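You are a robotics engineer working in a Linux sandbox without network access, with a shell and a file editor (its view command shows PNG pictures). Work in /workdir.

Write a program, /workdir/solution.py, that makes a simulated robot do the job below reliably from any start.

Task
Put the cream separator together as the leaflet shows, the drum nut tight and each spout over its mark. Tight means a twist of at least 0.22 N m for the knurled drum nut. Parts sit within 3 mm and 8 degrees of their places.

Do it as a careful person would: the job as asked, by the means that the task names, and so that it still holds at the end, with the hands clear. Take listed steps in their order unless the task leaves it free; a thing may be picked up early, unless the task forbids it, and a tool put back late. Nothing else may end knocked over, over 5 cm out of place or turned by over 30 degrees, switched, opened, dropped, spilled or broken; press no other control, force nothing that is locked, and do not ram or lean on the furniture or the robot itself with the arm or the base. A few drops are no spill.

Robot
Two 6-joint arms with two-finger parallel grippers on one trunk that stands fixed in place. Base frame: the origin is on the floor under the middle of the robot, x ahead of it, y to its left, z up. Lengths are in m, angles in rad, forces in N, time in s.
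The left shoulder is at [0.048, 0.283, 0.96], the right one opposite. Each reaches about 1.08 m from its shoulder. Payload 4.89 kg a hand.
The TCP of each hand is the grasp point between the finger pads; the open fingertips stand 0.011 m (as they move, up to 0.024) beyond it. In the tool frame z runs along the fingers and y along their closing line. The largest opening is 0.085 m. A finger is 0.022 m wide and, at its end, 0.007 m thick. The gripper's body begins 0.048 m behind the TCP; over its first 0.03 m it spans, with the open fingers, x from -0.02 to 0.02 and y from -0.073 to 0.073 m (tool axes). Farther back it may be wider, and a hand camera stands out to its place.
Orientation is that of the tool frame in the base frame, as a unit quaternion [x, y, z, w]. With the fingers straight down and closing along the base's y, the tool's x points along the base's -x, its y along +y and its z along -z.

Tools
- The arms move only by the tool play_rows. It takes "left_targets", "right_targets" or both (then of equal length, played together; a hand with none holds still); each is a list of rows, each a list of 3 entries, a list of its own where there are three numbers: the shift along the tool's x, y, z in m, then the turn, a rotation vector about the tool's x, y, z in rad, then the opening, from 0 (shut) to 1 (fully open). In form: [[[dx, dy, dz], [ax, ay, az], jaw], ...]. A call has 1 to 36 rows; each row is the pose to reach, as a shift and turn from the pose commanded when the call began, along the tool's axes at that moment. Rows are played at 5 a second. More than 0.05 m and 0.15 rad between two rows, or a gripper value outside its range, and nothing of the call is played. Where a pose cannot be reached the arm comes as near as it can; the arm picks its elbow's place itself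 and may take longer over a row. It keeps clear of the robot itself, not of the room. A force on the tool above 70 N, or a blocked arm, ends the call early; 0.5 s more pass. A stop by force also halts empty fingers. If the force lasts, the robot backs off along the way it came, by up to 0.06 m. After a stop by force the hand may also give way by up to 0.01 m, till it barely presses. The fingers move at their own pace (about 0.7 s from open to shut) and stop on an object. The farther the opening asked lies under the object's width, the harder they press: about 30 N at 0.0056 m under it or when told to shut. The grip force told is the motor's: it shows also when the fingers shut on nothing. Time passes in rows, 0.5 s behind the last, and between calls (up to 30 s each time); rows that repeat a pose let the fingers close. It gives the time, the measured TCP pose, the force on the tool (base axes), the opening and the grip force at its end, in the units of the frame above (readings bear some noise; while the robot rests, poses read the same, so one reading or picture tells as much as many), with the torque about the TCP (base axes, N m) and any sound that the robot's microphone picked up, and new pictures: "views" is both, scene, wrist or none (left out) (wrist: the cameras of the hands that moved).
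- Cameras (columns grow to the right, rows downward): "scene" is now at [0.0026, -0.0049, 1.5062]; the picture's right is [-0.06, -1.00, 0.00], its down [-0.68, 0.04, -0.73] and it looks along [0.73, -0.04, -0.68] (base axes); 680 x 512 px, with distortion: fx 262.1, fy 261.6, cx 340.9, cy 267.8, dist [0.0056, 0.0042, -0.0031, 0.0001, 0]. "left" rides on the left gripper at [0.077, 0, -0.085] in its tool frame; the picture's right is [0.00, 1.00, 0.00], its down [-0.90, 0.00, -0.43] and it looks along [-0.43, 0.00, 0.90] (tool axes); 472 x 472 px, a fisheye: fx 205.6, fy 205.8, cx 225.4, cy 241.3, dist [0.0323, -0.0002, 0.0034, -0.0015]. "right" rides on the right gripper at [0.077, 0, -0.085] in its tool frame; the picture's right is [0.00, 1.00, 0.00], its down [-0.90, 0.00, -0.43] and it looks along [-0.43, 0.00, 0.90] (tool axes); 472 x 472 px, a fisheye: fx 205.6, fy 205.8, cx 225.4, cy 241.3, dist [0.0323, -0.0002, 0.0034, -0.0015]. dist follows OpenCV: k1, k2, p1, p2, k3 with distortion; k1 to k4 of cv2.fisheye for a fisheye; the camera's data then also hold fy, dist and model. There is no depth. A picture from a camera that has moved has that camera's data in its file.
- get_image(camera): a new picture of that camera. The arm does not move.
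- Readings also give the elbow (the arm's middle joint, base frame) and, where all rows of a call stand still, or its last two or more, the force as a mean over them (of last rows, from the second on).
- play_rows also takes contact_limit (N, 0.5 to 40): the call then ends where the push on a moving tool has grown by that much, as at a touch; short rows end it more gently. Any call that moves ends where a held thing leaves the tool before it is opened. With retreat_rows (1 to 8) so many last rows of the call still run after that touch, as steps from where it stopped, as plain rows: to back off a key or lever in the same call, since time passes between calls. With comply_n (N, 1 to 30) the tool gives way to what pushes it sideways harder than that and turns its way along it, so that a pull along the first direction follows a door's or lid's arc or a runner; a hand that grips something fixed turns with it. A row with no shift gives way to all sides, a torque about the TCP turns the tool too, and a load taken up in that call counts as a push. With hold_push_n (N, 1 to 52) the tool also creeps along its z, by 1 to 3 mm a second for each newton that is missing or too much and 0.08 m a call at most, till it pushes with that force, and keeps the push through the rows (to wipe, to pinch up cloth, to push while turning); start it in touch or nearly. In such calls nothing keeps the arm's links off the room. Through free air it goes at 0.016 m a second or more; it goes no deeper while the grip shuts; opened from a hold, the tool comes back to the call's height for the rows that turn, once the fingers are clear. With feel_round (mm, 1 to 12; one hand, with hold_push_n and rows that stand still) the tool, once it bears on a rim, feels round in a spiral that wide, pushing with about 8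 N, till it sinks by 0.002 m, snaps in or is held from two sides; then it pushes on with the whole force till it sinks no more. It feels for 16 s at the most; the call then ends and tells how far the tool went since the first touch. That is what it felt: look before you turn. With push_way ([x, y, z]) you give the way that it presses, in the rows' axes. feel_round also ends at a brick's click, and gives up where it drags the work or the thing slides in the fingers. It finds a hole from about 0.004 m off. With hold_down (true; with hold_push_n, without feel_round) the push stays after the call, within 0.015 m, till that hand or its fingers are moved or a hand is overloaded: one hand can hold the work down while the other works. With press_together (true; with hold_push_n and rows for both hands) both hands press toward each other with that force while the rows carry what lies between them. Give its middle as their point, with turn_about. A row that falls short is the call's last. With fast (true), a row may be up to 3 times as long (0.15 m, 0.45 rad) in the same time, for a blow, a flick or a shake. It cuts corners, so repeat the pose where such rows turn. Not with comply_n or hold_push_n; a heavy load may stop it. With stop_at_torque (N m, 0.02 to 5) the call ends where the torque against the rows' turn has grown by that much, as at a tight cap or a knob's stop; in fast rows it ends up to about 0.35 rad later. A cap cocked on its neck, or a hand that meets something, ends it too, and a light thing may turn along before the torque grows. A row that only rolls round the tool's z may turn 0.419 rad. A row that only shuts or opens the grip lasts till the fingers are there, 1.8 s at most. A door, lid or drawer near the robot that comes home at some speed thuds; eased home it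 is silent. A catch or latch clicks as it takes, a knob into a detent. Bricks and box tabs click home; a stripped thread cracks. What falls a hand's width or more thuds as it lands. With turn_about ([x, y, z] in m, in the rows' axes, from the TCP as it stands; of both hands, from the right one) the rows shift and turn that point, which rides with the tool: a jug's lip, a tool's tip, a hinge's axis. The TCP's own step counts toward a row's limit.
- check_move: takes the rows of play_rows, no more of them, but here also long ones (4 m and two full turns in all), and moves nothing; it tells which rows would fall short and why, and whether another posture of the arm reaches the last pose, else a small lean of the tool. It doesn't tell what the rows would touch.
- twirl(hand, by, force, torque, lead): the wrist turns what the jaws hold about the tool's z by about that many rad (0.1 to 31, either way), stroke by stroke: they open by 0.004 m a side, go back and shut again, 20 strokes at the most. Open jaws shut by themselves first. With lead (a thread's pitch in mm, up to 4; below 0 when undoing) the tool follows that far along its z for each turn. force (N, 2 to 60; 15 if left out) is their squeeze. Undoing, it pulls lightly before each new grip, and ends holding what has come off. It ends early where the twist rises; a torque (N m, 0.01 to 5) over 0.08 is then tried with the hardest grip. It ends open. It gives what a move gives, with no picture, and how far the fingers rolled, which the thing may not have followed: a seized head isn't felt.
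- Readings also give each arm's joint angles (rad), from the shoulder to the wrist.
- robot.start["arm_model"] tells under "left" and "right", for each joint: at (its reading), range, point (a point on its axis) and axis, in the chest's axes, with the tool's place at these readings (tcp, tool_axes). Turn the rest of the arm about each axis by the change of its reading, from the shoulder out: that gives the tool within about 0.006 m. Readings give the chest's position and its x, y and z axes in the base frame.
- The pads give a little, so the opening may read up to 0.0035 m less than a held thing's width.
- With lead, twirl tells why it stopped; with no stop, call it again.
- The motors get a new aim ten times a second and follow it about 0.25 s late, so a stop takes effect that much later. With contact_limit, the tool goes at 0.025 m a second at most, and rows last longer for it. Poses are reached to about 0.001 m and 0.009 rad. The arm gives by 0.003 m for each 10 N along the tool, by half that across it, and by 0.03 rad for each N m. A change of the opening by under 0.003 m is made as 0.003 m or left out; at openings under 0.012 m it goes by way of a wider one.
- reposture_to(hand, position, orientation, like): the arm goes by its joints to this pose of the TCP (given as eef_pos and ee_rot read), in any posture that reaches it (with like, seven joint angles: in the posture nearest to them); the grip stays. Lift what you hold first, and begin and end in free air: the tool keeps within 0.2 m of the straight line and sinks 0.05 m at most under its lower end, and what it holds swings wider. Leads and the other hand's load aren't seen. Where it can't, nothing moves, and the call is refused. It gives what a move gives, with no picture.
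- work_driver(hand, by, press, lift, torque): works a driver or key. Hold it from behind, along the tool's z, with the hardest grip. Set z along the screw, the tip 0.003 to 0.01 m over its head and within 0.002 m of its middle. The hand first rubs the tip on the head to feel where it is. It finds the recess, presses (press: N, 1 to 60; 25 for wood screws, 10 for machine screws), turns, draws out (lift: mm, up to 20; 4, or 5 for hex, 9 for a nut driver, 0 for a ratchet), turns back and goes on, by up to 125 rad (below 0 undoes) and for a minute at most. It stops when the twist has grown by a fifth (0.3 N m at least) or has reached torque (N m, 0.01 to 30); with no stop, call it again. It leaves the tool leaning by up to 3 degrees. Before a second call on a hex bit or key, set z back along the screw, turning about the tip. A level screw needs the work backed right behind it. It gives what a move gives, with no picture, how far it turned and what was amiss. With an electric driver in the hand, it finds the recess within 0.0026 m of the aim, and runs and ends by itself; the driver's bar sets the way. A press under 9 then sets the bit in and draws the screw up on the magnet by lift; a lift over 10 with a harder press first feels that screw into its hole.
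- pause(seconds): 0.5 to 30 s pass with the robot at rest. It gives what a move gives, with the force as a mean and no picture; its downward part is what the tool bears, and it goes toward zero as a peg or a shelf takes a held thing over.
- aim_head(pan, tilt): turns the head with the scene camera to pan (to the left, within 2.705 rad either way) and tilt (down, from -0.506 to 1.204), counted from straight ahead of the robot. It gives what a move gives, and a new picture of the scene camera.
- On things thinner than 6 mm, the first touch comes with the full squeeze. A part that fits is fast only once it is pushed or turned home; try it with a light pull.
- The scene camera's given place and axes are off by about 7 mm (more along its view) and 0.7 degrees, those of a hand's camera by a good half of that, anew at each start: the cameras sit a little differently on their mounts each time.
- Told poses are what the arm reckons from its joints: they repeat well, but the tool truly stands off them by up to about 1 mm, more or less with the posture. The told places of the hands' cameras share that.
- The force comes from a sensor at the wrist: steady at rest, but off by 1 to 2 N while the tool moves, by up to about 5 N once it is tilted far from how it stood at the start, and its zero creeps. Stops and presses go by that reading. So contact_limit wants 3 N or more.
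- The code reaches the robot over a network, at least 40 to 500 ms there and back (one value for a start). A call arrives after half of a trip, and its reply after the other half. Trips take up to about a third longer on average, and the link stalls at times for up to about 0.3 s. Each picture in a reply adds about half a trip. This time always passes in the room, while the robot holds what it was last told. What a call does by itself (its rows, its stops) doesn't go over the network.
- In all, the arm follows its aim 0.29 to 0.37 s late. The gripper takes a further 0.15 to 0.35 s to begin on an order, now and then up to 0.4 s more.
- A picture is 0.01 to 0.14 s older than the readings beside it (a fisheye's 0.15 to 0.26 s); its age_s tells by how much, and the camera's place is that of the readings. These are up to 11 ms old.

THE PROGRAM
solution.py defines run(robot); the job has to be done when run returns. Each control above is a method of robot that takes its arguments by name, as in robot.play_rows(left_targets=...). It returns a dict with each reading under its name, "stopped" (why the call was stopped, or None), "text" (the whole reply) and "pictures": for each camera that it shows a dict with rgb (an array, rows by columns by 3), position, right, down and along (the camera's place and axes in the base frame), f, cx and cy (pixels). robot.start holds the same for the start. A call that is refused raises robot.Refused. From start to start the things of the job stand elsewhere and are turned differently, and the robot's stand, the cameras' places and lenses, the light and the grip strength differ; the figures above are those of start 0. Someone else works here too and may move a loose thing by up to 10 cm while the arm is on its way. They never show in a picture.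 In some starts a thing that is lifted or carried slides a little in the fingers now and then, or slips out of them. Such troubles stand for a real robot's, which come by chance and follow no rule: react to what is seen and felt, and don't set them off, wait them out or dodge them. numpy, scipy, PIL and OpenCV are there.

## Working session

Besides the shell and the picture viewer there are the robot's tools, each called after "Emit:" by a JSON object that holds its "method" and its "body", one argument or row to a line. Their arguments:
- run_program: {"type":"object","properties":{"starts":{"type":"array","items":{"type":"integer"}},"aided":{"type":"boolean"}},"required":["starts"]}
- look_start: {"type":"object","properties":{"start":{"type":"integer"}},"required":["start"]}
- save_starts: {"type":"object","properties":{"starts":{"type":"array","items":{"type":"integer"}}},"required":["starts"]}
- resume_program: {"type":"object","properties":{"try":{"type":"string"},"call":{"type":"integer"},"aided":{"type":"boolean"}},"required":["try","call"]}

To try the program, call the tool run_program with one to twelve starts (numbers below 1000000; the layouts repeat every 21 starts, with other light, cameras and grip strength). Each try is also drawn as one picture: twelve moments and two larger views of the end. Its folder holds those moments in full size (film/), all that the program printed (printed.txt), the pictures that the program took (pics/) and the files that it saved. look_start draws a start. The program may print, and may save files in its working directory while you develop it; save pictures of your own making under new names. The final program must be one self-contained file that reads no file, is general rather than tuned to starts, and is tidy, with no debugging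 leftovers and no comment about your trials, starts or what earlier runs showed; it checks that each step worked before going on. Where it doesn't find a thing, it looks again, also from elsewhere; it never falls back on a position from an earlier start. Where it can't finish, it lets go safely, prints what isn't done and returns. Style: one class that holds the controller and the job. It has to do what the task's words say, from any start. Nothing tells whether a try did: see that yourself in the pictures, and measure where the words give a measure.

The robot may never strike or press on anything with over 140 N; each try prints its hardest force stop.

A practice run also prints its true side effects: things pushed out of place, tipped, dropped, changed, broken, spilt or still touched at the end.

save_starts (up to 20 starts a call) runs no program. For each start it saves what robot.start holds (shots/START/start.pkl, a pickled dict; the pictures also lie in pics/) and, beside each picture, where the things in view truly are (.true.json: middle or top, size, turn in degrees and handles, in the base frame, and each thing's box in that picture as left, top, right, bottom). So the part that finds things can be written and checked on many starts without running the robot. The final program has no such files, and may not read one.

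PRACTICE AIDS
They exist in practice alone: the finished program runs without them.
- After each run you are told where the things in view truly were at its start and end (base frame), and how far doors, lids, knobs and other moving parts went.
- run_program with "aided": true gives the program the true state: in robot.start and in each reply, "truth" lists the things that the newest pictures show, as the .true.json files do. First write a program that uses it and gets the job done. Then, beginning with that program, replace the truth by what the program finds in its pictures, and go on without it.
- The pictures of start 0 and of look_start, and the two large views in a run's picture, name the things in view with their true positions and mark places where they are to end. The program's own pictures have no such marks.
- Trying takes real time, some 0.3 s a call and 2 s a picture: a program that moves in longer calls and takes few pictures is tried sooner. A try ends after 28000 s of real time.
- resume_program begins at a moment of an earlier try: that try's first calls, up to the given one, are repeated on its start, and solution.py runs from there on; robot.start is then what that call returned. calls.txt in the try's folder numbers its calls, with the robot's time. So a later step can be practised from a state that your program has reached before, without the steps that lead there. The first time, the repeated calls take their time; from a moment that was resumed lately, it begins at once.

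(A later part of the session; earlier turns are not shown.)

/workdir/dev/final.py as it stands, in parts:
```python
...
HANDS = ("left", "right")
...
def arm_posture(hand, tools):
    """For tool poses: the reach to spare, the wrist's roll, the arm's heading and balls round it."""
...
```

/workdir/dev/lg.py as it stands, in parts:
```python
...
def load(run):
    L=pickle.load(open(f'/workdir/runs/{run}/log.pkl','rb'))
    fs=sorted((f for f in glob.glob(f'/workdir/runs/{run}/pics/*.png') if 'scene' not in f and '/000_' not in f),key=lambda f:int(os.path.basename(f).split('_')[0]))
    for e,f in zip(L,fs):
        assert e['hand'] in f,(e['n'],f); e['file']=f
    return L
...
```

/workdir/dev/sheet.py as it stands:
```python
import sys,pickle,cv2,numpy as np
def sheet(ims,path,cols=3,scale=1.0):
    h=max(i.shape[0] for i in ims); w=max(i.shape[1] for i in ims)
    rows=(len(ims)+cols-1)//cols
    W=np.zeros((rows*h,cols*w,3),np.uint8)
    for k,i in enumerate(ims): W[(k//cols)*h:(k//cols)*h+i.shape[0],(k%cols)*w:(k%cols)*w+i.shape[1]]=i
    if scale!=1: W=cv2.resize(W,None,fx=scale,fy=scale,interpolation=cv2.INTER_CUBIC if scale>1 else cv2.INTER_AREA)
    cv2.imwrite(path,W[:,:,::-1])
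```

```bash
cd /workdir; grep -E "SEATED|cream spout|DROP" runs/014_start1/trace.txt | cut -c1-170 | sed -n 12,40p; grep -n -B8 -A8 "right hand was stopped" runs/014_start11/trace.txt | cut -c1-220 | head -40
```

```text
#493 t=1255 DROP milk spout 43/61 [-168.2  -49.2  183.9] tilt 0.2 yaw 51
#531 t=1350 SEATED milk spout true [  0.5   0.8 100. ] tilt 0 yaw -230.0
#531 t=1350 PLAN cream spout left value 0.82 detour 0 w 22 lean 8 world 8  handicap [246.1 270.4   0. ] tilt 0.0 yaw 163 0.5s
#535 t=1363   sight cream spout ev 0.36 edge 0.88 [246.1 270.6   0. ] tilt 0.0 yaw 163 true [245.8 270.8   0. ] tilt 0 yaw -197.0
#537 t=1365   sight cream spout ev 0.33 edge 0.88 [246.3 270.6   0. ] tilt 0.0 yaw 163 true [245.8 270.8   0. ] tilt 0 yaw -197.0
#542 t=1373   load cream spout 0.84 0.78 0.78 kept at [245.3 270.4  26.5] tilt 1.0 yaw 163 true [245.8 270.8  24. ] tilt 1 yaw -197.0
#544 t=1380   load cream spout 0.84 0.76 0.76 kept at [ -1.1   0.5 168.6] tilt 0.1 yaw -131 true [ -1.    0.5 166. ] tilt 1 yaw -131.0
#547 t=1383   load cream spout 0.84 0.79 0.79 kept at [ -0.7   0.  161.8] tilt 0.1 yaw -130 true [ -0.5   0.9 159. ] tilt 1 yaw -130.0
#552 t=1394 SEATED cream spout true [  0.    0.5 122. ] tilt 0 yaw -131.0
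#552 t=1394   check cream spout edge 0.81 share 0.41 fit 0.83 [-0.4  0.2  0.6 -2.7  1.7 -4.9] true [  0.    0.5 122. ] tilt 0 yaw -131.0
#567 t=1425 DROP float chamber 14/17 [  0.6 -20.  183. ] tilt 0.0 yaw 17
#848 t=2107 SEATED float chamber true [ -0.6   0.3 142. ] tilt 0 yaw -249.0
#871 t=2152 SEATED milk float true [ -0.6   0.3 159. ] tilt 0 yaw -109.0
#886 t=2184 DROP supply tank 9/26 [  91.9 -414.3  219.3] tilt 0.2 yaw 4
#922 t=2265 SEATED supply tank true [ -0.6   0.3 176. ] tilt 0 yaw 14.0
#934 t=2288 DROP tank tap 10/26 [-168.7 -343.3  287.2] tilt 0.0 yaw -0
#985 t=2403 SEATED tank tap true [ -0.6   0.3 190. ] tilt 0 yaw -200.0
218-#469 t=1221   guarded False off goal [-0.  -0.3 -0.7] F [-2.   0.4 -0.8]
219-#470 t=1223   jaw 0 -> 7.5 grip 36.1 F [-1.8  0.7 -0.3]
220-#473 t=1225   load float chamber 0.77 0.75 0.75 kept at [  51.5 -256.7   65.1] tilt 179.8 yaw 173 true [  49.7 -256.    25. ] tilt 180 yaw -263.0
221-#479 t=1242   load float chamber 0.77 0.57 0.57 kept at [ -66.1 -239.4   86.8] tilt 58.2 yaw -167 true [ -59.3 -255.    13. ] tilt 58 yaw -267.0
222-#480 t=1244   guarded False off goal [-35.8 -33.5  38.8] F [-2.   2.2 -0.6]
223-#481 t=1246   jaw 18 -> 18.0 grip 0.0 F [-1.5  2.5  0.4]
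224-#482 t=1247 FIND AGAIN float chamber [ 0.8 -0.2  0.7]
225-   #483 play_rows  ['the right forearm leant on something, up to 174 N', 'hardest press of base, trunk or arm so far: 114 N', 'stopped in row 4 (right hand): the force on the tool passed its limit at 310 N (the readi
226:#483 t=1249 FAILED the right hand was stopped on its way
227:#483 t=1249 RECOVER the right hand was stopped on its way
228-   #484 play_rows  ['the right forearm leant on something, up to 493 N', 'hardest press of base, trunk or arm so far: 422 N', 'stopped in row 2 (right hand): the force on the tool passed its limit at 347 N (the readi
229-#484 t=1254   jaw 67 -> 58.5 grip 0.1 F [ 59.2  -7.3 -49.6]
230-   #485 play_rows  ['the right forearm leant on something, up to 234 N', 'hardest press of base, trunk or arm so far: 422 N', 'stopped in row 1 (right hand): the arm was blocked; the commanded pose is now the measure
231-#485 t=1257 FIND AGAIN float chamber [ 0.8 -0.   0.9]
232-   #486 play_rows  ['the right forearm leant on something, up to 350 N', 'hardest press of base, trunk or arm so far: 422 N', 'stopped in row 2 (right hand): the arm was blocked; the commanded pose is now the measure
233:#486 t=1262 FAILED the right hand was stopped on its way
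234:#486 t=1262 RECOVER the right hand was stopped on its way
235-   #487 play_rows  ['the right forearm leant on something, up to 84 N', 'hardest press of base, trunk or arm so far: 422 N', 'stopped in row 2 (right hand): the arm was blocked (forearm on something outside); the com
236-#487 t=1262   jaw 85 -> 84.3 grip 0.1 F [  6.2   0.  -11.6]
237-   #488 play_rows  ['the right forearm leant on something, up to 45 N', 'hardest press of base, trunk or arm so far: 422 N']
238-#488 t=1264 FIND AGAIN float chamber [ 0.8 -0.   0.9]
239-   #489 play_rows  ['the right forearm leant on something, up to 13 N', 'hardest press of base, trunk or arm so far: 422 N']
240-   #490 play_rows  ['the right forearm leant on something, up to 13 N', 'hardest press of base, trunk or arm so far: 422 N']
241:#490 t=1274 FAILED the right hand was stopped on its way
242:#490 t=1274 RECOVER the right hand was stopped on its way
243-#491 t=1276   jaw 85 -> 84.7 grip 0.2 F [-1.7  0.7  3.4]
244-#492 t=1278 FIND AGAIN float chamber [ 0.8 -0.   0.9]
245-#505 t=1349   locate float chamber 0.03 [103.8 -45.   63.6] tilt 98.6 yaw -9 true [ 181.7 -311.     0. ] tilt 180 yaw -145.0 62.8s
246-#531 t=1417   locate float chamber 0.28 [ 182.3 -306.7   42.6] tilt 177.1 yaw -152 true [ 181.7 -311.     0. ] tilt 180 yaw -145.0 28.3s
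247-#544 t=1458   locate float chamber 0.07 [ 385.1 -442.4   59.2] tilt 89.9 yaw -82 true [ 181.7 -311.     0. ] tilt 180 yaw -145.0 40.9s
248-#544 t=1458 FOUND float chamber [ 182.3 -306.7   42.6] tilt 177.1 yaw 128 true [ 181.7 -311.     0. ] tilt 180 yaw -145.0
249-#544 t=1458 PLAN float chamber right value -5.58 detour 1 w 4 lean 136 world 47 radial handicap [ 182.3 -306.7   42.6] tilt 177.1 yaw 128 2.3s
250-#547 t=1478   sight float chamber ev 0.36 edge 0.50 [ 182.8 -312.3   42.6] tilt 177.1 yaw 128 true [ 181.7 -311.     0. ] tilt 180 yaw -145.0
```

```bash
cd /workdir; cat > dev/t1.py <<'E'
exec(open('dev/lg.py').read())
st=pickle.load(open('shots/0/start.pkl','rb'))
for h in HANDS:
    a=st['arm_model'][h]; print(h,{k:v for k,v in a.items() if k!='joints'})
    for j in a['joints']: print('  ',j)
L=load('014_start11')
for e in L:
    if 466<e['n']<500:
        p=arm_posture(e['hand'],e['tool']); al=e['tool'][:3,2]; ac=np.array([-np.sin(p.heading),np.cos(p.heading),0])
        print(e['n'],e['tool'][:3,3],al,'slack %.3f roll %.2f sing %.2f'%(p.slack,p.roll,al@ac),e['why'][:30])
E
python dev/t1.py; grep -E "^   #(47|48)[0-9] " runs/014_start11/trace.txt | cut -c1-260 | head -4
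```

```text
left {'at': [0.08884, 0.30892, 0.0, 1.43082, 1.73887, 1.56783, 0.08901], 'range': [[-2.96706, 2.96706], [-1.65806, 1.95477], [0.0, 0.0], [0.03491, 2.86234], [-1.15192, 4.76475], [-2.96706, 2.96706], [-3.05433, 3.05433]], 'point': [[0.06, 0.42, 0.0], [0.0478, 0.2825, 0.0], [0.0478, 0.2825, 0.0], [0.1881, 0.4016, 0.4049], [0.573, 0.3673, 0.339], [0.5617, 0.2408, 0.339], [0.6612, 0.2316, 0.2389]], 'axis': [[0.0, 0.0, -1.0], [0.0888, 0.9961, 0.0], [0.0, 0.0, 0.0], [0.0888, 0.9961, 0.0], [-0.0888, -0.9961, 0.0], [0.9961, -0.0888, -0.0009], [0.0012, 0.0028, 1.0]], 'slides': [False, False, False, False, False, False, False], 'tcp': [0.661, 0.2312, 0.0968], 'tool_axes': [[-1.0, 0.0, 0.0012], [-0.0001, 1.0, -0.0028], [-0.0012, -0.0028, -1.0]]}
   #483 play_rows  ['the right forearm leant on something, up to 174 N', 'hardest press of base, trunk or arm so far: 114 N', 'stopped in row 4 (right hand): the force on the tool passed its limit at 310 N (the readings are from after the stop); the commanded 
   #484 play_rows  ['the right forearm leant on something, up to 493 N', 'hardest press of base, trunk or arm so far: 422 N', 'stopped in row 2 (right hand): the force on the tool passed its limit at 347 N (the readings are from after the stop); the commanded 
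   #485 play_rows  ['the right forearm leant on something, up to 234 N', 'hardest press of base, trunk or arm so far: 422 N', 'stopped in row 1 (right hand): the arm was blocked; the commanded pose is now the measured one']
   #486 play_rows  ['the right forearm leant on something, up to 350 N', 'hardest press of base, trunk or arm so far: 422 N', 'stopped in row 2 (right hand): the arm was blocked; the commanded pose is now the measured one']Traceback (most recent call last):
  File "/workdir/dev/t1.py", line 5, in <module>
    for j in a['joints']: print('  ',j)
             ~^^^^^^^^^^
KeyError: 'joints'
```

```bash
cd /workdir; ls; ls dev src; wc -l src/*; cat dev/build.sh; cat src/a_head.py src/b_colours.py | cut -c1-200 | head -120
```

```text
__pycache__
dev
pics
runs
shots
solution.py
src
start0
dev:
__pycache__
base.py
build.sh
bundle.py
cal0.pkl
cal0.py
cal1.py
cal6.pkl
cal_tmp.pkl
debug.py
drops.py
ed.py
explore1.py
explore2.py
final.py
fit.py
geo.py
heat.py
lg.py
loc.py
o.png
o1.txt
o2.txt
plan_all.py
sheet.py
src_v1
src_v2
src_v3
sum.py
t1.py
t2.py
t3.py
t4.py
t5.py
t6.py
truth.py
under.pkl
vis.py

src:
a_head.py
b_colours.py
b_job.py
c_funcs.py
d_kin.py
e_class.py
   60 src/a_head.py
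   17 src/b_colours.py
   39 src/b_job.py
  712 src/c_funcs.py
  207 src/d_kin.py
  642 src/e_class.py
 1677 total
#!/bin/bash
cd /workdir
cat src/a_head.py src/b_colours.py src/b_job.py src/c_funcs.py src/d_kin.py src/e_class.py > dev/final.py
if [ "$1" = final ]; then cp dev/final.py solution.py; else cat dev/final.py dev/debug.py $1 > solution.py; fi
python -m py_compile solution.py && wc -l solution.py
"""Puts the cream separator together in the order of its leaflet.

Every part is a solid of revolution (the spouts also have a channel). Its outline serves
to find it in the pictures, to measure how it sits in the fingers and to plan paths.
Poses are 4 x 4 matrices in the base frame; a part's origin is the middle of its foot.
"""
from collections import namedtuple
from contextlib import suppress
from itertools import product
from types import SimpleNamespace

import cv2
import numpy as np
from scipy.optimize import least_squares
from scipy.spatial import ConvexHull, cKDTree
from scipy.spatial.transform import Rotation

MM = 0.001
TABLE = 0.74
UP = np.array([0.0, 0.0, 1.0])
HANDS = ("left", "right")
SIDE = {"left": 1, "right": -1}

# The arm: base axis, shoulder height, links, sideways offset, wrist offset, wrist to TCP.
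BASE_X, BASE_Y, SHOULDER = 0.06, 0.42, 0.96
UPPER_ARM, FOREARM, ARM_OFFSET, WRIST_OFFSET, TOOL_LENGTH = 0.425, 0.392, 0.134, 0.1, 0.242
FULL_OPENING, SPARE_OPENING = 0.085, 0.014
CAMERA_PLACE, CAMERA_PITCH = (0.077, 0.0, -0.085), 0.4428

# Outlines as (radius, height) in mm, from the top's middle outward, down and back under.
SPOUT_RIM = [(53.3, 12.7), (53.3, 28.8), (55.8, 29), (57, 22), (62.2, 22), (62.1, 0), (58.7, 0),
             (57.6, 7.3), (54, 9.3)]
OUTLINES = {
    "housing": [(0, 95.3), (4.3, 95.3), (6.2, 91.4), (5.8, 76.3), (10.1, 76.3), (10, 71),
                (53.3, 71), (53.2, 107.1), (55.3, 106.7), (56.9, 100.2), (62, 100), (62, 59),
                (76, 8), (75.7, 0), (0, 0)],
    "drum bottom": [(0, 78), (5, 78), (5.9, 76), (5.9, 64.5), (8.7, 64.2), (10, 58), (10, 6.2),
                    (42.7, 6.2), (43.7, 12.7), (46.1, 13), (45.3, 0), (6.5, 0), (6.5, 20), (0, 20)],
    "disc stack": [(10.3, 48.2), (14, 47.1), (13.9, 35.3), (32.9, 14.1), (32.8, 0), (10.8, 0)],
    "parting cone": [(10.3, 36.2), (17.3, 35.3), (17.3, 23.5), (37.1, 1.4), (34.5, 0),
                     (13.7, 23.4), (10.4, 23.4)],
    "drum hood": [(10.3, 60.1), (21.1, 59.3), (21.1, 41.7), (42, 17.9), (41.8, 0), (39, 0),
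                  (38.5, 15), (17.5, 39.5), (10.5, 39.5)],
    "drum nut": [(6, 14), (18, 13), (17.8, 0), (6.2, 0)],
    "milk spout": [(25.3, 25.8)] + SPOUT_RIM + [(25.7, 23.3)],
    "cream spout": [(22.5, 25.8)] + SPOUT_RIM + [(23, 23.1)],
    "float chamber": [(0, 17.3), (25.7, 17.3), (26.6, 31), (29.1, 31.1), (28.8, 17.2),
                      (53.3, 17.3), (53.2, 41), (55.6, 40.9), (57, 34), (62, 34), (62, 0),
                      (58.3, 0), (57.5, 7), (53.3, 7), (53.3, 14), (0, 14)],
    "milk float": [(0, 22.6), (6.9, 22.4), (6.8, 10.7), (24.5, 8.5), (24.5, 1.6), (23, 0), (0, 0)],
    "supply tank": [(0, 14.3), (7.4, 14.3), (7.5, 40), (9.7, 40), (9.9, 14.3), (59.6, 14.3),
                    (75, 40), (80.7, 82), (85.4, 82), (81, 43), (74, 26), (62, 13), (62, 0),
                    (58.5, 0), (57.5, 7), (53.3, 7), (53.3, 11), (0, 11)],
    "tank tap": [(0, 90), (11, 90), (12.9, 88), (12.9, 74), (5.7, 72), (5.6, 2), (4.4, 0), (0, 0)],
    "tap holder": [(6.7, 32), (11, 32), (11, 9), (26, 6), (26, 0), (0, 0), (0, 4), (6.7, 4)],
}
# A spout's channel runs along the part's x: (distance, top, bottom) at its ends, half width.
CHANNEL, CHANNEL_HALF_WIDTH = ((61, 20, 7), (133, 14.5, 1)), 11
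LABEL_RADIUS, LABEL_HALF_ANGLE = 0.063, np.radians(17)
LEAFLET_WIDTH, LEAFLET_HEIGHT = 0.42, 0.31

# Colour against the table's, as log ratios (lightness, red-green, yellow-blue): mean, spread.
COLOURS = {
    "housing": ((-0.5, 1.0, 0.55), (0.7, 0.35, 0.3)),
    "drum bottom": ((0.2, 0.18, 0.09), (0.35, 0.055, 0.055)),
    "disc stack": ((-0.5, 0.3, 0.78), (0.45, 0.12, 0.22)),
    "parting cone": ((-0.35, -0.37, -0.65), (0.4, 0.13, 0.17)),
    "drum hood": ((-0.1, 0.18, 0.1), (0.4, 0.07, 0.07)),
    "drum nut": ((-0.85, 0.18, 0.1), (0.5, 0.08, 0.07)),
    "milk spout": ((0.3, 0.19, 0.11), (0.22, 0.055, 0.055)),
    "cream spout": ((0.0, 0.3, 1.0), (0.4, 0.11, 0.3)),
    "float chamber": ((-0.2, 0.13, 0.04), (0.35, 0.045, 0.045)),
    "milk float": ((0.0, 0.6, 0.85), (0.35, 0.14, 0.25)),
    "supply tank": ((0.0, 0.17, 0.08), (0.4, 0.055, 0.055)),
    "tank tap": ((-0.5, -0.34, 0.14), (0.5, 0.13, 0.1)),
    "tap holder": ((0.37, 0.19, 0.11), (0.22, 0.06, 0.06)),
}
```

```bash
cd /workdir; cat src/b_job.py
```

```text
# The leaflet's steps: each part with the height in mm of its foot when it is seated.
STEPS = {
    "drum bottom": 76, "disc stack": 82, "parting cone": 97, "drum hood": 82, "drum nut": 142,
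    "milk spout": 100, "cream spout": 122, "float chamber": 144, "milk float": 161,
    "supply tank": 178, "tank tap": 192,
}
# The nut: the twist to give it (N m), its thread's pitch and its foot's height on the stud (mm).
NUT_TWIST, NUT_PITCH, NUT_START = 0.33, 1.7, 152.5
PULL = -99

# A way to hold a part, in mm and degrees: the width, the height of the grip point, the least and the
# greatest lean against the part's axis, the greatest lean with which it can be seated, the height of
# the surface under the fingertips, the distance from the axis, whether it closes along that radius
# and how far the fingertips reach past the grip point.
Hold = namedtuple("Hold", "width height leans seating floor offset radial depth",
                  defaults=(-1, -99, 0, False, 6))
SPOUT_HOLDS = [Hold(22, 12, (0, 24), 24, 2, 79), Hold(22, 10, (32, 180), offset=105),
               Hold(42.5, 24.5, (0, 40), offset=40.7, radial=True, depth=14)]
HOLDS = {
    "drum bottom": [Hold(20, 46, (0, 128), 32)],
    "disc stack": [Hold(28, 42.5, (0, 104), 40, 32), Hold(66, 7, (48, 180))],
    "parting cone": [Hold(33, 31, (0, 104), 40, 21.5), Hold(74, 2, (48, 180))],
    "drum hood": [Hold(42, 50, (0, 112), 40, 40), Hold(3, 7, (128, 180), offset=40.4, radial=True)],
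    "drum nut": [Hold(36, 9, (0, 48), 0, 1.5), Hold(36, 7, (56, 120))],
    "milk spout": SPOUT_HOLDS,
    "cream spout": SPOUT_HOLDS,
    "float chamber": [Hold(58, 25.5, (0, 48), 24, 18.5), Hold(4, 1, (128, 180), offset=60, radial=True)],
    "milk float": [Hold(14, 18, (0, 104), 32, 11), Hold(49, 5, (40, 180))],
    "supply tank": [Hold(19.5, 26, (0, 24), 24, 16), Hold(4, 1, (128, 180), offset=60, radial=True)],
    "tank tap": [Hold(26, 80, (0, 120), 72), Hold(11.3, 55, (48, 120), 72)],
}

# Evidence from which a find is clear, or at least likely; sideways offsets in mm to try at a seat.
CLEAR, LIKELY, FAINT = 0.37, 0.27, 0.18
ATTEMPTS = 12
SEAT_TRIES = [(0, 0, 0), (0, 0, 0), (1.2, 0, 0), (-1.2, 0, 0), (0, 1.2, 0), (0, -1.2, 0)]
# How far a part may have shifted (m) and turned (rad) between the pads, along the tool's axes.
SLIDE_SPREAD = np.array([0.003, 0.0007, 0.003, 0.007, 0.05, 0.007])
```

```bash
cd /workdir; sed -n 1,360p src/c_funcs.py
```

```text
class StepFailed(Exception):
    """A step cannot be done or did not come out as it should."""


def pose_of(position=(0, 0, 0), yaw=0.0, pitch=0.0, roll=0.0):
    pose = np.eye(4)
    pose[:3, :3] = Rotation.from_euler("ZYX", [yaw, pitch, roll]).as_matrix()
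    pose[:3, 3] = position
    return pose


def nudge(change):
    """The pose for a shift and a rotation vector, or a stack of poses for a stack of them."""
    change = np.asarray(change, float)
    poses = shifted(np.eye(4), change[..., :3])
    turns = Rotation.from_rotvec(change[..., 3:6].reshape(-1, 3)).as_matrix()
    poses[..., :3, :3] = turns.reshape(change.shape[:-1] + (3, 3))
    return poses


def change_between(start, end):
    """Shift and rotation vector from one pose to another, along the first one's axes."""
    step = np.linalg.inv(start) @ end
    return np.r_[step[:3, 3], Rotation.from_matrix(step[:3, :3]).as_rotvec()]


def shifted(pose, shift):
    """Poses moved along the base's axes; either argument may be a stack."""
    addition = np.zeros(np.shape(shift)[:-1] + (4, 4))
    addition[..., :3, 3] = shift
    return pose + addition


def transform(poses, points):
    return points @ np.swapaxes(poses[..., :3, :3], -1, -2) + poses[..., None, :3, 3]


def unit(vectors):
    return vectors / (np.linalg.norm(vectors, axis=-1, keepdims=True) + 1e-12)


def some(rows, count):
    """That many rows, evenly picked."""
    return rows[np.linspace(0, len(rows) - 1, count).astype(int)]


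def wrap(angle):
    return (angle + np.pi) % (2 * np.pi) - np.pi


def yaw_of(pose):
    return np.arctan2(pose[1, 0], pose[0, 0])


def tilt_of(pose):
    return np.arccos(np.clip(pose[2, 2], -1, 1))


PADS = pose_of(0.012 * UP)
FLIP = np.diag([-1.0, 1.0, -1.0, 1.0])
CAMERA_MOUNT = pose_of(CAMERA_PLACE, pitch=-CAMERA_PITCH) @ pose_of(yaw=np.pi / 2)


def tool_pose(position, yaw=0.0, lean=0.0):
    """Fingers down, leaning toward the heading yaw; the camera is behind them."""
    return pose_of(position, yaw, -lean) @ FLIP


def fingertip(opening):
    """How far the fingertips stand beyond the TCP."""
    return 0.0243 - 0.05715 * (1 - np.sqrt(1 - (opening / 0.1143 - 0.096) ** 2))


def ring(radius, height, count):
    """Points round a circle, with their outward and their tangent directions."""
    angle = (np.arange(count) + 0.5) * 2 * np.pi / count
    outward = np.column_stack([np.cos(angle), np.sin(angle), 0 * angle])
    return radius * outward + height * UP, outward, np.cross(UP, outward)


def sight_table(outline, points):
    """For each point, whether the part's own body lets it be seen, by elevation and azimuth."""
    solid = np.zeros((480, 400), np.uint8)
    cv2.fillPoly(solid, [np.round(outline * 4000 + (0, 8)).astype(np.int32)], 1)
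    solid = cv2.erode(np.hstack([solid[:, ::-1], solid]), np.ones((3, 3), np.uint8))[:, 400:]
    elevation, azimuth = np.meshgrid((np.arange(18) + 0.5) * np.pi / 18 - np.pi / 2,
                                     (np.arange(32) + 0.5) * np.pi / 16 - np.pi, indexing="ij")
    rays = np.stack([np.cos(elevation) * np.cos(azimuth), np.cos(elevation) * np.sin(azimuth),
                     np.sin(elevation)], -1).astype(np.float32)
    hidden = np.zeros((len(points), 18, 32), bool)
    size = np.hypot(2 * outline[:, 0].max(), outline[:, 1].max())
    for distance in np.r_[np.arange(1.5, 12, 1.5) * MM, np.arange(12 * MM, size, 2.5 * MM)]:
        at = (points.astype(np.float32)[:, None, None] + np.float32(distance) * rays) * 4000
        hidden |= solid[np.clip(at[..., 2] + 8.5, 0, 479).astype(int),
                        np.clip(np.hypot(at[..., 0], at[..., 1]) + 0.5, 0, 399).astype(int)] > 0
    return ~hidden


def resting_tilts(outline):
    """The tilts at which a part rests on the table, each with the tilt up to which it falls back."""
    section = np.zeros((480, 400), np.uint8)
    cv2.fillPoly(section, [np.round(outline * 4000).astype(np.int32)], 1)
    middle = np.average(np.arange(480), weights=section @ np.arange(400)) / 4000
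    tilts = np.radians(np.arange(0, 180.1, 0.5))
    height = (np.outer(np.sin(tilts), outline[:, 0])
              - np.outer(np.cos(tilts), outline[:, 1] - middle)).max(1)
    turns = np.diff(np.sign(np.r_[-1, np.diff(height), 1]))
    return list(zip(tilts[turns > 0], np.r_[tilts[turns < 0], np.pi]))


def build_model(name):
    """Edge samples, colour samples and a cloud of surface points of a part, in its own frame.

    An edge sample with a normal lies on a smooth wall and shows only where that is seen edge-on.
    """
    outline = np.array(OUTLINES[name], float) * MM
    edges, faces, cloud = [], [], []
    for before, start, end in zip(np.roll(outline, 1, 0), outline, np.roll(outline, -1, 0)):
        length = np.linalg.norm(end - start)
        along = (end - start) / length
        if start[0] > 0 and along @ unit(start - before) < 0.9:
            points, _, tangent = ring(*start, int(np.clip(start[0] * 1200, 20, 48)))
            edges.append(np.hstack([points, tangent, 0 * points]))
        if max(start[0], end[0]) == 0:
            continue
        count = int(np.ceil(length / 0.005))
        for share in np.arange(count) / count:
            radius, height = start + share * (end - start)
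            cloud.append(ring(radius, height, int(radius * 1300) + 1)[0])
        count = int(length / 0.008)
        for share in (np.arange(count) + 0.5) / max(count, 1):
            radius, height = start + share * (end - start)
            points, outward, _ = ring(radius, height, 18)
            normal = -along[1] * outward + along[0] * UP
            if along[1] < -0.5:
                edges.append(np.hstack([points, along[0] * outward + along[1] * UP, normal]))
            points, outward, _ = ring(radius, height, 8)
            faces.append(np.hstack([points, -along[1] * outward + along[0] * UP]))
    if "spout" in name:
        ends = np.array(CHANNEL) * MM
        for share in np.linspace(0.08, 0.96, 12):
            x, top, bottom = ends[0] + share * (ends[1] - ends[0])
            faces.append([[x, 0, bottom + 2 * MM, *UP]])
            for y in np.array([-1, 1]) * CHANNEL_HALF_WIDTH * MM:
                edges.append([[x, y, top, 1, 0, 0, 0, 0, 0]])
                cloud.append([[x, y, top], [x, y, bottom]])
    edges, faces, cloud = np.vstack(edges), np.vstack(faces), np.vstack(cloud)
    return SimpleNamespace(name=name, edges=edges, faces=faces, cloud=cloud,
                           edge_sight=sight_table(outline, edges[:, :3]),
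                           face_sight=sight_table(outline, faces[:, :3]),
                           radius=outline[:, 0].max(), height=outline[:, 1].max(),
                           rests=resting_tilts(outline))


def altered(original, **changes):
    return SimpleNamespace(**{**vars(original), **changes})


def reduced(model, edges, faces):
    """The model with only the chosen edge and colour samples."""
    return altered(model, edges=model.edges[edges], edge_sight=model.edge_sight[edges],
                   faces=model.faces[faces], face_sight=model.face_sight[faces])


def ring_and_channel(model):
    """A model split into its round body and what stands out from that."""
    edges, faces = (np.hypot(*samples[:, :2].T) > model.radius + 2 * MM
                    for samples in (model.edges, model.faces))
    return reduced(model, ~edges, ~faces), reduced(model, edges, faces)


def laid_down(model, poses):
    """The poses moved to where the part lies on the table with its middle over the origin."""
    poses = shifted(poses, -(poses @ (0, 0, model.height / 2, 1))[..., :3])
    return shifted(poses, (TABLE - transform(poses, model.cloud)[..., 2].min(-1))[..., None] * UP)


def project(view, points):
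    """Pixels of points in the base frame, and their distances from the camera."""
    local = (points - view.camera[:3, 3]) @ view.camera[:3, :3]
    flat = np.hypot(local[..., 0], local[..., 1]) + 1e-9
    if view.fisheye:
        angle = np.arctan2(flat, local[..., 2])
        radial = angle * np.polyval(np.r_[view.dist[::-1], 1], angle ** 2)
    else:
        slope = flat / np.maximum(local[..., 2], 1e-3)
        radial = slope * np.polyval([view.dist[1], view.dist[0], 1], slope ** 2)
    pixels = local[..., :2] * (radial / flat)[..., None] * view.focal + view.centre
    return pixels, np.hypot(flat, local[..., 2])


def sample(image, pixels, method=cv2.INTER_LINEAR):
    """The image's values at pixels given in an array of any shape."""
    flat = pixels.reshape(-1, 2).astype(np.float32)
    grid = np.zeros((len(flat) // 1024 + 1, 1024, 2), np.float32)
    grid.reshape(-1, 2)[:len(flat)] = flat
    values = cv2.remap(image, grid, None, method).reshape((-1,) + image.shape[2:])
    return values[:len(flat)].reshape(pixels.shape[:-1] + image.shape[2:])


def hand_depth(view, opening):
    """For each pixel of a hand's camera, how far it sees before the hand or the lens rim ends it."""
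    rows, columns = np.mgrid[:view.rgb.shape[0], :view.rgb.shape[1]]
    flat = (np.dstack([columns, rows]) - view.centre) / view.focal
    radial = np.linalg.norm(flat, axis=2, keepdims=True) + 1e-9
    angle = radial / (1 + view.dist[0] * radial ** 2)
    mount = np.linalg.inv(view.tool) @ view.camera
    rays = np.dstack([flat / radial * np.sin(angle), np.cos(angle)]) @ mount[:3, :3].T
    inverse = (1 / (rays + 1e-9)).astype(np.float32)
    half, tip = opening / 2, fingertip(opening)
    boxes = [((-0.04, -0.075, -0.12), (0.04, 0.075, -0.058))]
    for side in (-1, 1):
        for width, inner, outer, top, bottom in (
                (0.0125, half - 0.0015, half + 0.009, tip - 0.04, tip + 0.0015),
                (0.01, half, half + 0.016, tip - 0.04, tip - 0.005),
                (0.017, half - 0.003, half + 0.035, tip - 0.06, tip - 0.035),
                (0.021, min(half, half / 2 + 0.002), 0.075, -0.07, tip - 0.048)):
            low, high = sorted((side * inner, side * outer))
            boxes.append(((-width, low, top), (width, high, bottom)))
    depth = np.where(radial[..., 0] < 1.11, 9, 0).astype(np.float32)
    for corners in boxes:
        first, second = ((corner - mount[:3, 3]).astype(np.float32) * inverse for corner in corners)
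        enter, leave = np.minimum(first, second).max(2), np.maximum(first, second).min(2)
        depth = np.where((enter < leave) & (enter > 0), np.minimum(depth, enter), depth)
    return depth


def tint(rgb, table):
    """Colours against the table's, as log ratios: lightness, red-green, yellow-blue."""
    red, green, blue = np.moveaxis(np.log((rgb + 8) / (table + 8)), -1, 0)
    return np.stack([(red + green + blue) / 3, red - green, (red + green) / 2 - blue], -1)


def make_view(picture, tool=None, mount=None, opening=0.0, table=None):
    """A picture with its camera's pose, its edge directions and its colours against the table.

    table is the table's colour in an earlier picture of the same camera.
    """
    view = SimpleNamespace(
        rgb=picture["rgb"].astype(np.float32), tool=tool, fisheye=picture["model"] == "fisheye",
        dist=np.array(picture["dist"]), focal=np.array([picture["f"], picture["fy"]]),
        centre=np.array([picture["cx"], picture["cy"]]), camera=np.eye(4))
    if tool is None:
        view.camera[:3] = np.column_stack(
            [picture[key] for key in ("right", "down", "along", "position")])
        view.depth = np.full(view.rgb.shape[:2], 9, np.float32)
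    else:
        view.camera = tool @ mount
        view.depth = hand_depth(view, opening)
    smooth = cv2.GaussianBlur(view.rgb, (0, 0), 0.7)
    spots = np.mgrid[0.62:1.05:0.015, -0.5:0.5:0.015, TABLE:TABLE + 1].reshape(3, -1).T
    pixels, distance = project(view, spots)
    colours = sample(smooth, pixels)[sample(view.depth, pixels, cv2.INTER_NEAREST) > distance]
    if table is not None:
        alike = (np.abs(tint(colours, table)) < (0.4, 0.07, 0.07)).all(1)
        colours = np.vstack([colours[alike], np.tile(table, (60, 1))])
    view.table = np.median(colours, 0)
    view.colour = tint(smooth, view.table)
    view.tone = np.sqrt((smooth + 4) / (view.table.mean() + 4))
    across, down = (cv2.Sobel(view.tone, cv2.CV_32F, *order) / 8 for order in ((1, 0), (0, 1)))
    doubled = np.dstack([(across ** 2 - down ** 2).sum(2), (2 * across * down).sum(2)])
    view.edges = doubled / (np.linalg.norm(doubled, axis=2, keepdims=True) + 0.035 ** 2)
    return view


def in_sight(view, poses, samples, sight):
    """Pixels of a model's samples, whether they can be seen, and the cosine to their normals."""
    pixels, distance = project(view, transform(poses, samples[:, :3]))
    eye = ((view.camera[:3, 3] - poses[..., :3, 3])[..., None, :] @ poses[..., :3, :3])
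    ray = unit(eye - samples[:, :3])
    elevation = np.minimum((np.arcsin(ray[..., 2]) / np.pi + 0.5) * 18, 17).astype(int)
    azimuth = ((np.arctan2(ray[..., 1], ray[..., 0]) / np.pi + 1) * 16).astype(int) % 32
    own = sight[np.arange(len(samples)), elevation, azimuth]
    free = sample(view.depth, pixels, cv2.INTER_NEAREST) > distance
    return pixels, own, free, (ray * samples[:, -3:]).sum(-1)


def visible_edges(view, model, poses):
    """Pixels and directions of the edge samples, which face the camera and which are unhidden."""
    pixels, own, free, facing = in_sight(view, poses, model.edges, model.edge_sight)
    ahead, _ = project(view, transform(poses, model.edges[:, :3] + MM * model.edges[:, 3:6]))
    own = own & (np.abs(facing) < 0.18)
    return pixels, unit(ahead - pixels), own, own & free


def colour_match(name, colours):
    mean, spread = np.array(COLOURS[name])
    return np.exp(-0.5 * (((colours - mean) / spread) ** 2).sum(-1) / 3)


def edge_match(edges, pixels, direction):
    """Near 1 where a picture has an edge in that direction, near -1 where it has one across it."""
    found = sample(edges, pixels)
    x, y = direction[..., 0], direction[..., 1]
    return found[..., 0] * (y * y - x * x) - found[..., 1] * 2 * x * y


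def edge_evidence(view, model, poses):
    """How well a picture shows a part's edges at each pose (up to 1), and their share in view."""
    pixels, direction, own, seen = visible_edges(view, model, poses)
    edges = (edge_match(view.edges, pixels, direction) * seen).sum(-1) / (seen.sum(-1) + 3)
    return edges, seen.sum(-1) / (own.sum(-1) + 1)


def evidence(view, model, poses):
    """How well a picture shows a part's edges and colour at each of the poses (0 to 1)."""
    edges, share = edge_evidence(view, model, poses)
    pixels, facing, free, cosine = in_sight(view, poses, model.faces, model.face_sight)
    weight = facing * free * np.maximum(cosine, 0)
    colour = (colour_match(model.name, sample(view.colour, pixels)) * weight).sum(-1)
    return np.maximum(edges, 0) * colour / (weight.sum(-1) + 0.1) * np.minimum(share / 0.6, 1)


def nearest_edges(view, model, pose, reach):
    """For the part's edge samples: indices, the picture's nearest edges, their normals, weights."""
    pixels, direction, _, seen = visible_edges(view, model, pose)
    index = np.flatnonzero(seen)
    pixels, direction = pixels[index], direction[index]
    normal = direction[:, ::-1] * (1, -1)
    offsets = np.arange(-reach - 0.5, reach + 0.51, 0.125)
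    line = pixels[:, None] + offsets[:, None] * normal[:, None]
    tone = sum(sample(view.tone, line + step * direction[:, None], cv2.INTER_CUBIC)
               for step in (-0.7, 0.7)) / 2
    slope, offsets = np.linalg.norm(tone[:, 8:] - tone[:, :-8], axis=2), offsets[4:-4]
    peak = np.zeros_like(slope)
    peak[:, 1:-1] = slope[:, 1:-1] * (slope[:, 1:-1] >= np.maximum(slope[:, 2:], slope[:, :-2]))
    best = (peak * np.exp(-(offsets / reach) ** 2)).argmax(1)
    strength = peak[np.arange(len(best)), best]
    weight = np.clip((strength - 0.025) / 0.1, 0, 1)
    return index, pixels + offsets[best][:, None] * normal, normal, np.sqrt(weight)


def fit_edges(sightings, spread, reaches=(2.5, 1.5, 1.0)):
    """The unknowns that lay models on the pictures' edges.

    sightings(unknowns) lists (view, model, pose); spread is how far off zero they may be.
    """
    spread = np.asarray(spread, float)
    scaled = np.zeros(len(spread))

    def misfit(values, matches):
        errors = [((project(view, transform(pose, model.edges[index, :3]))[0] - pixels)
                   * normal).sum(1) * weight
                  for (view, model, pose), (index, pixels, normal, weight)
                  in zip(sightings(values * spread), matches)]
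        errors = np.concatenate(errors) / 0.4
        return np.r_[errors / (1 + errors ** 2) ** 0.25, 1.5 * values]

    for reach in reaches:
        matches = [nearest_edges(*sighting, reach) for sighting in sightings(scaled * spread)]
        scaled = least_squares(misfit, scaled, args=(matches,), max_nfev=6).x
    return scaled * spread


def poses_round(pose, span, step, heights=(0,)):
    """The pose shifted over a square grid."""
    line = np.arange(-span, span + step / 2, step)
    shifts = np.stack(np.meshgrid(line, line, heights), -1).reshape(-1, 3)
```

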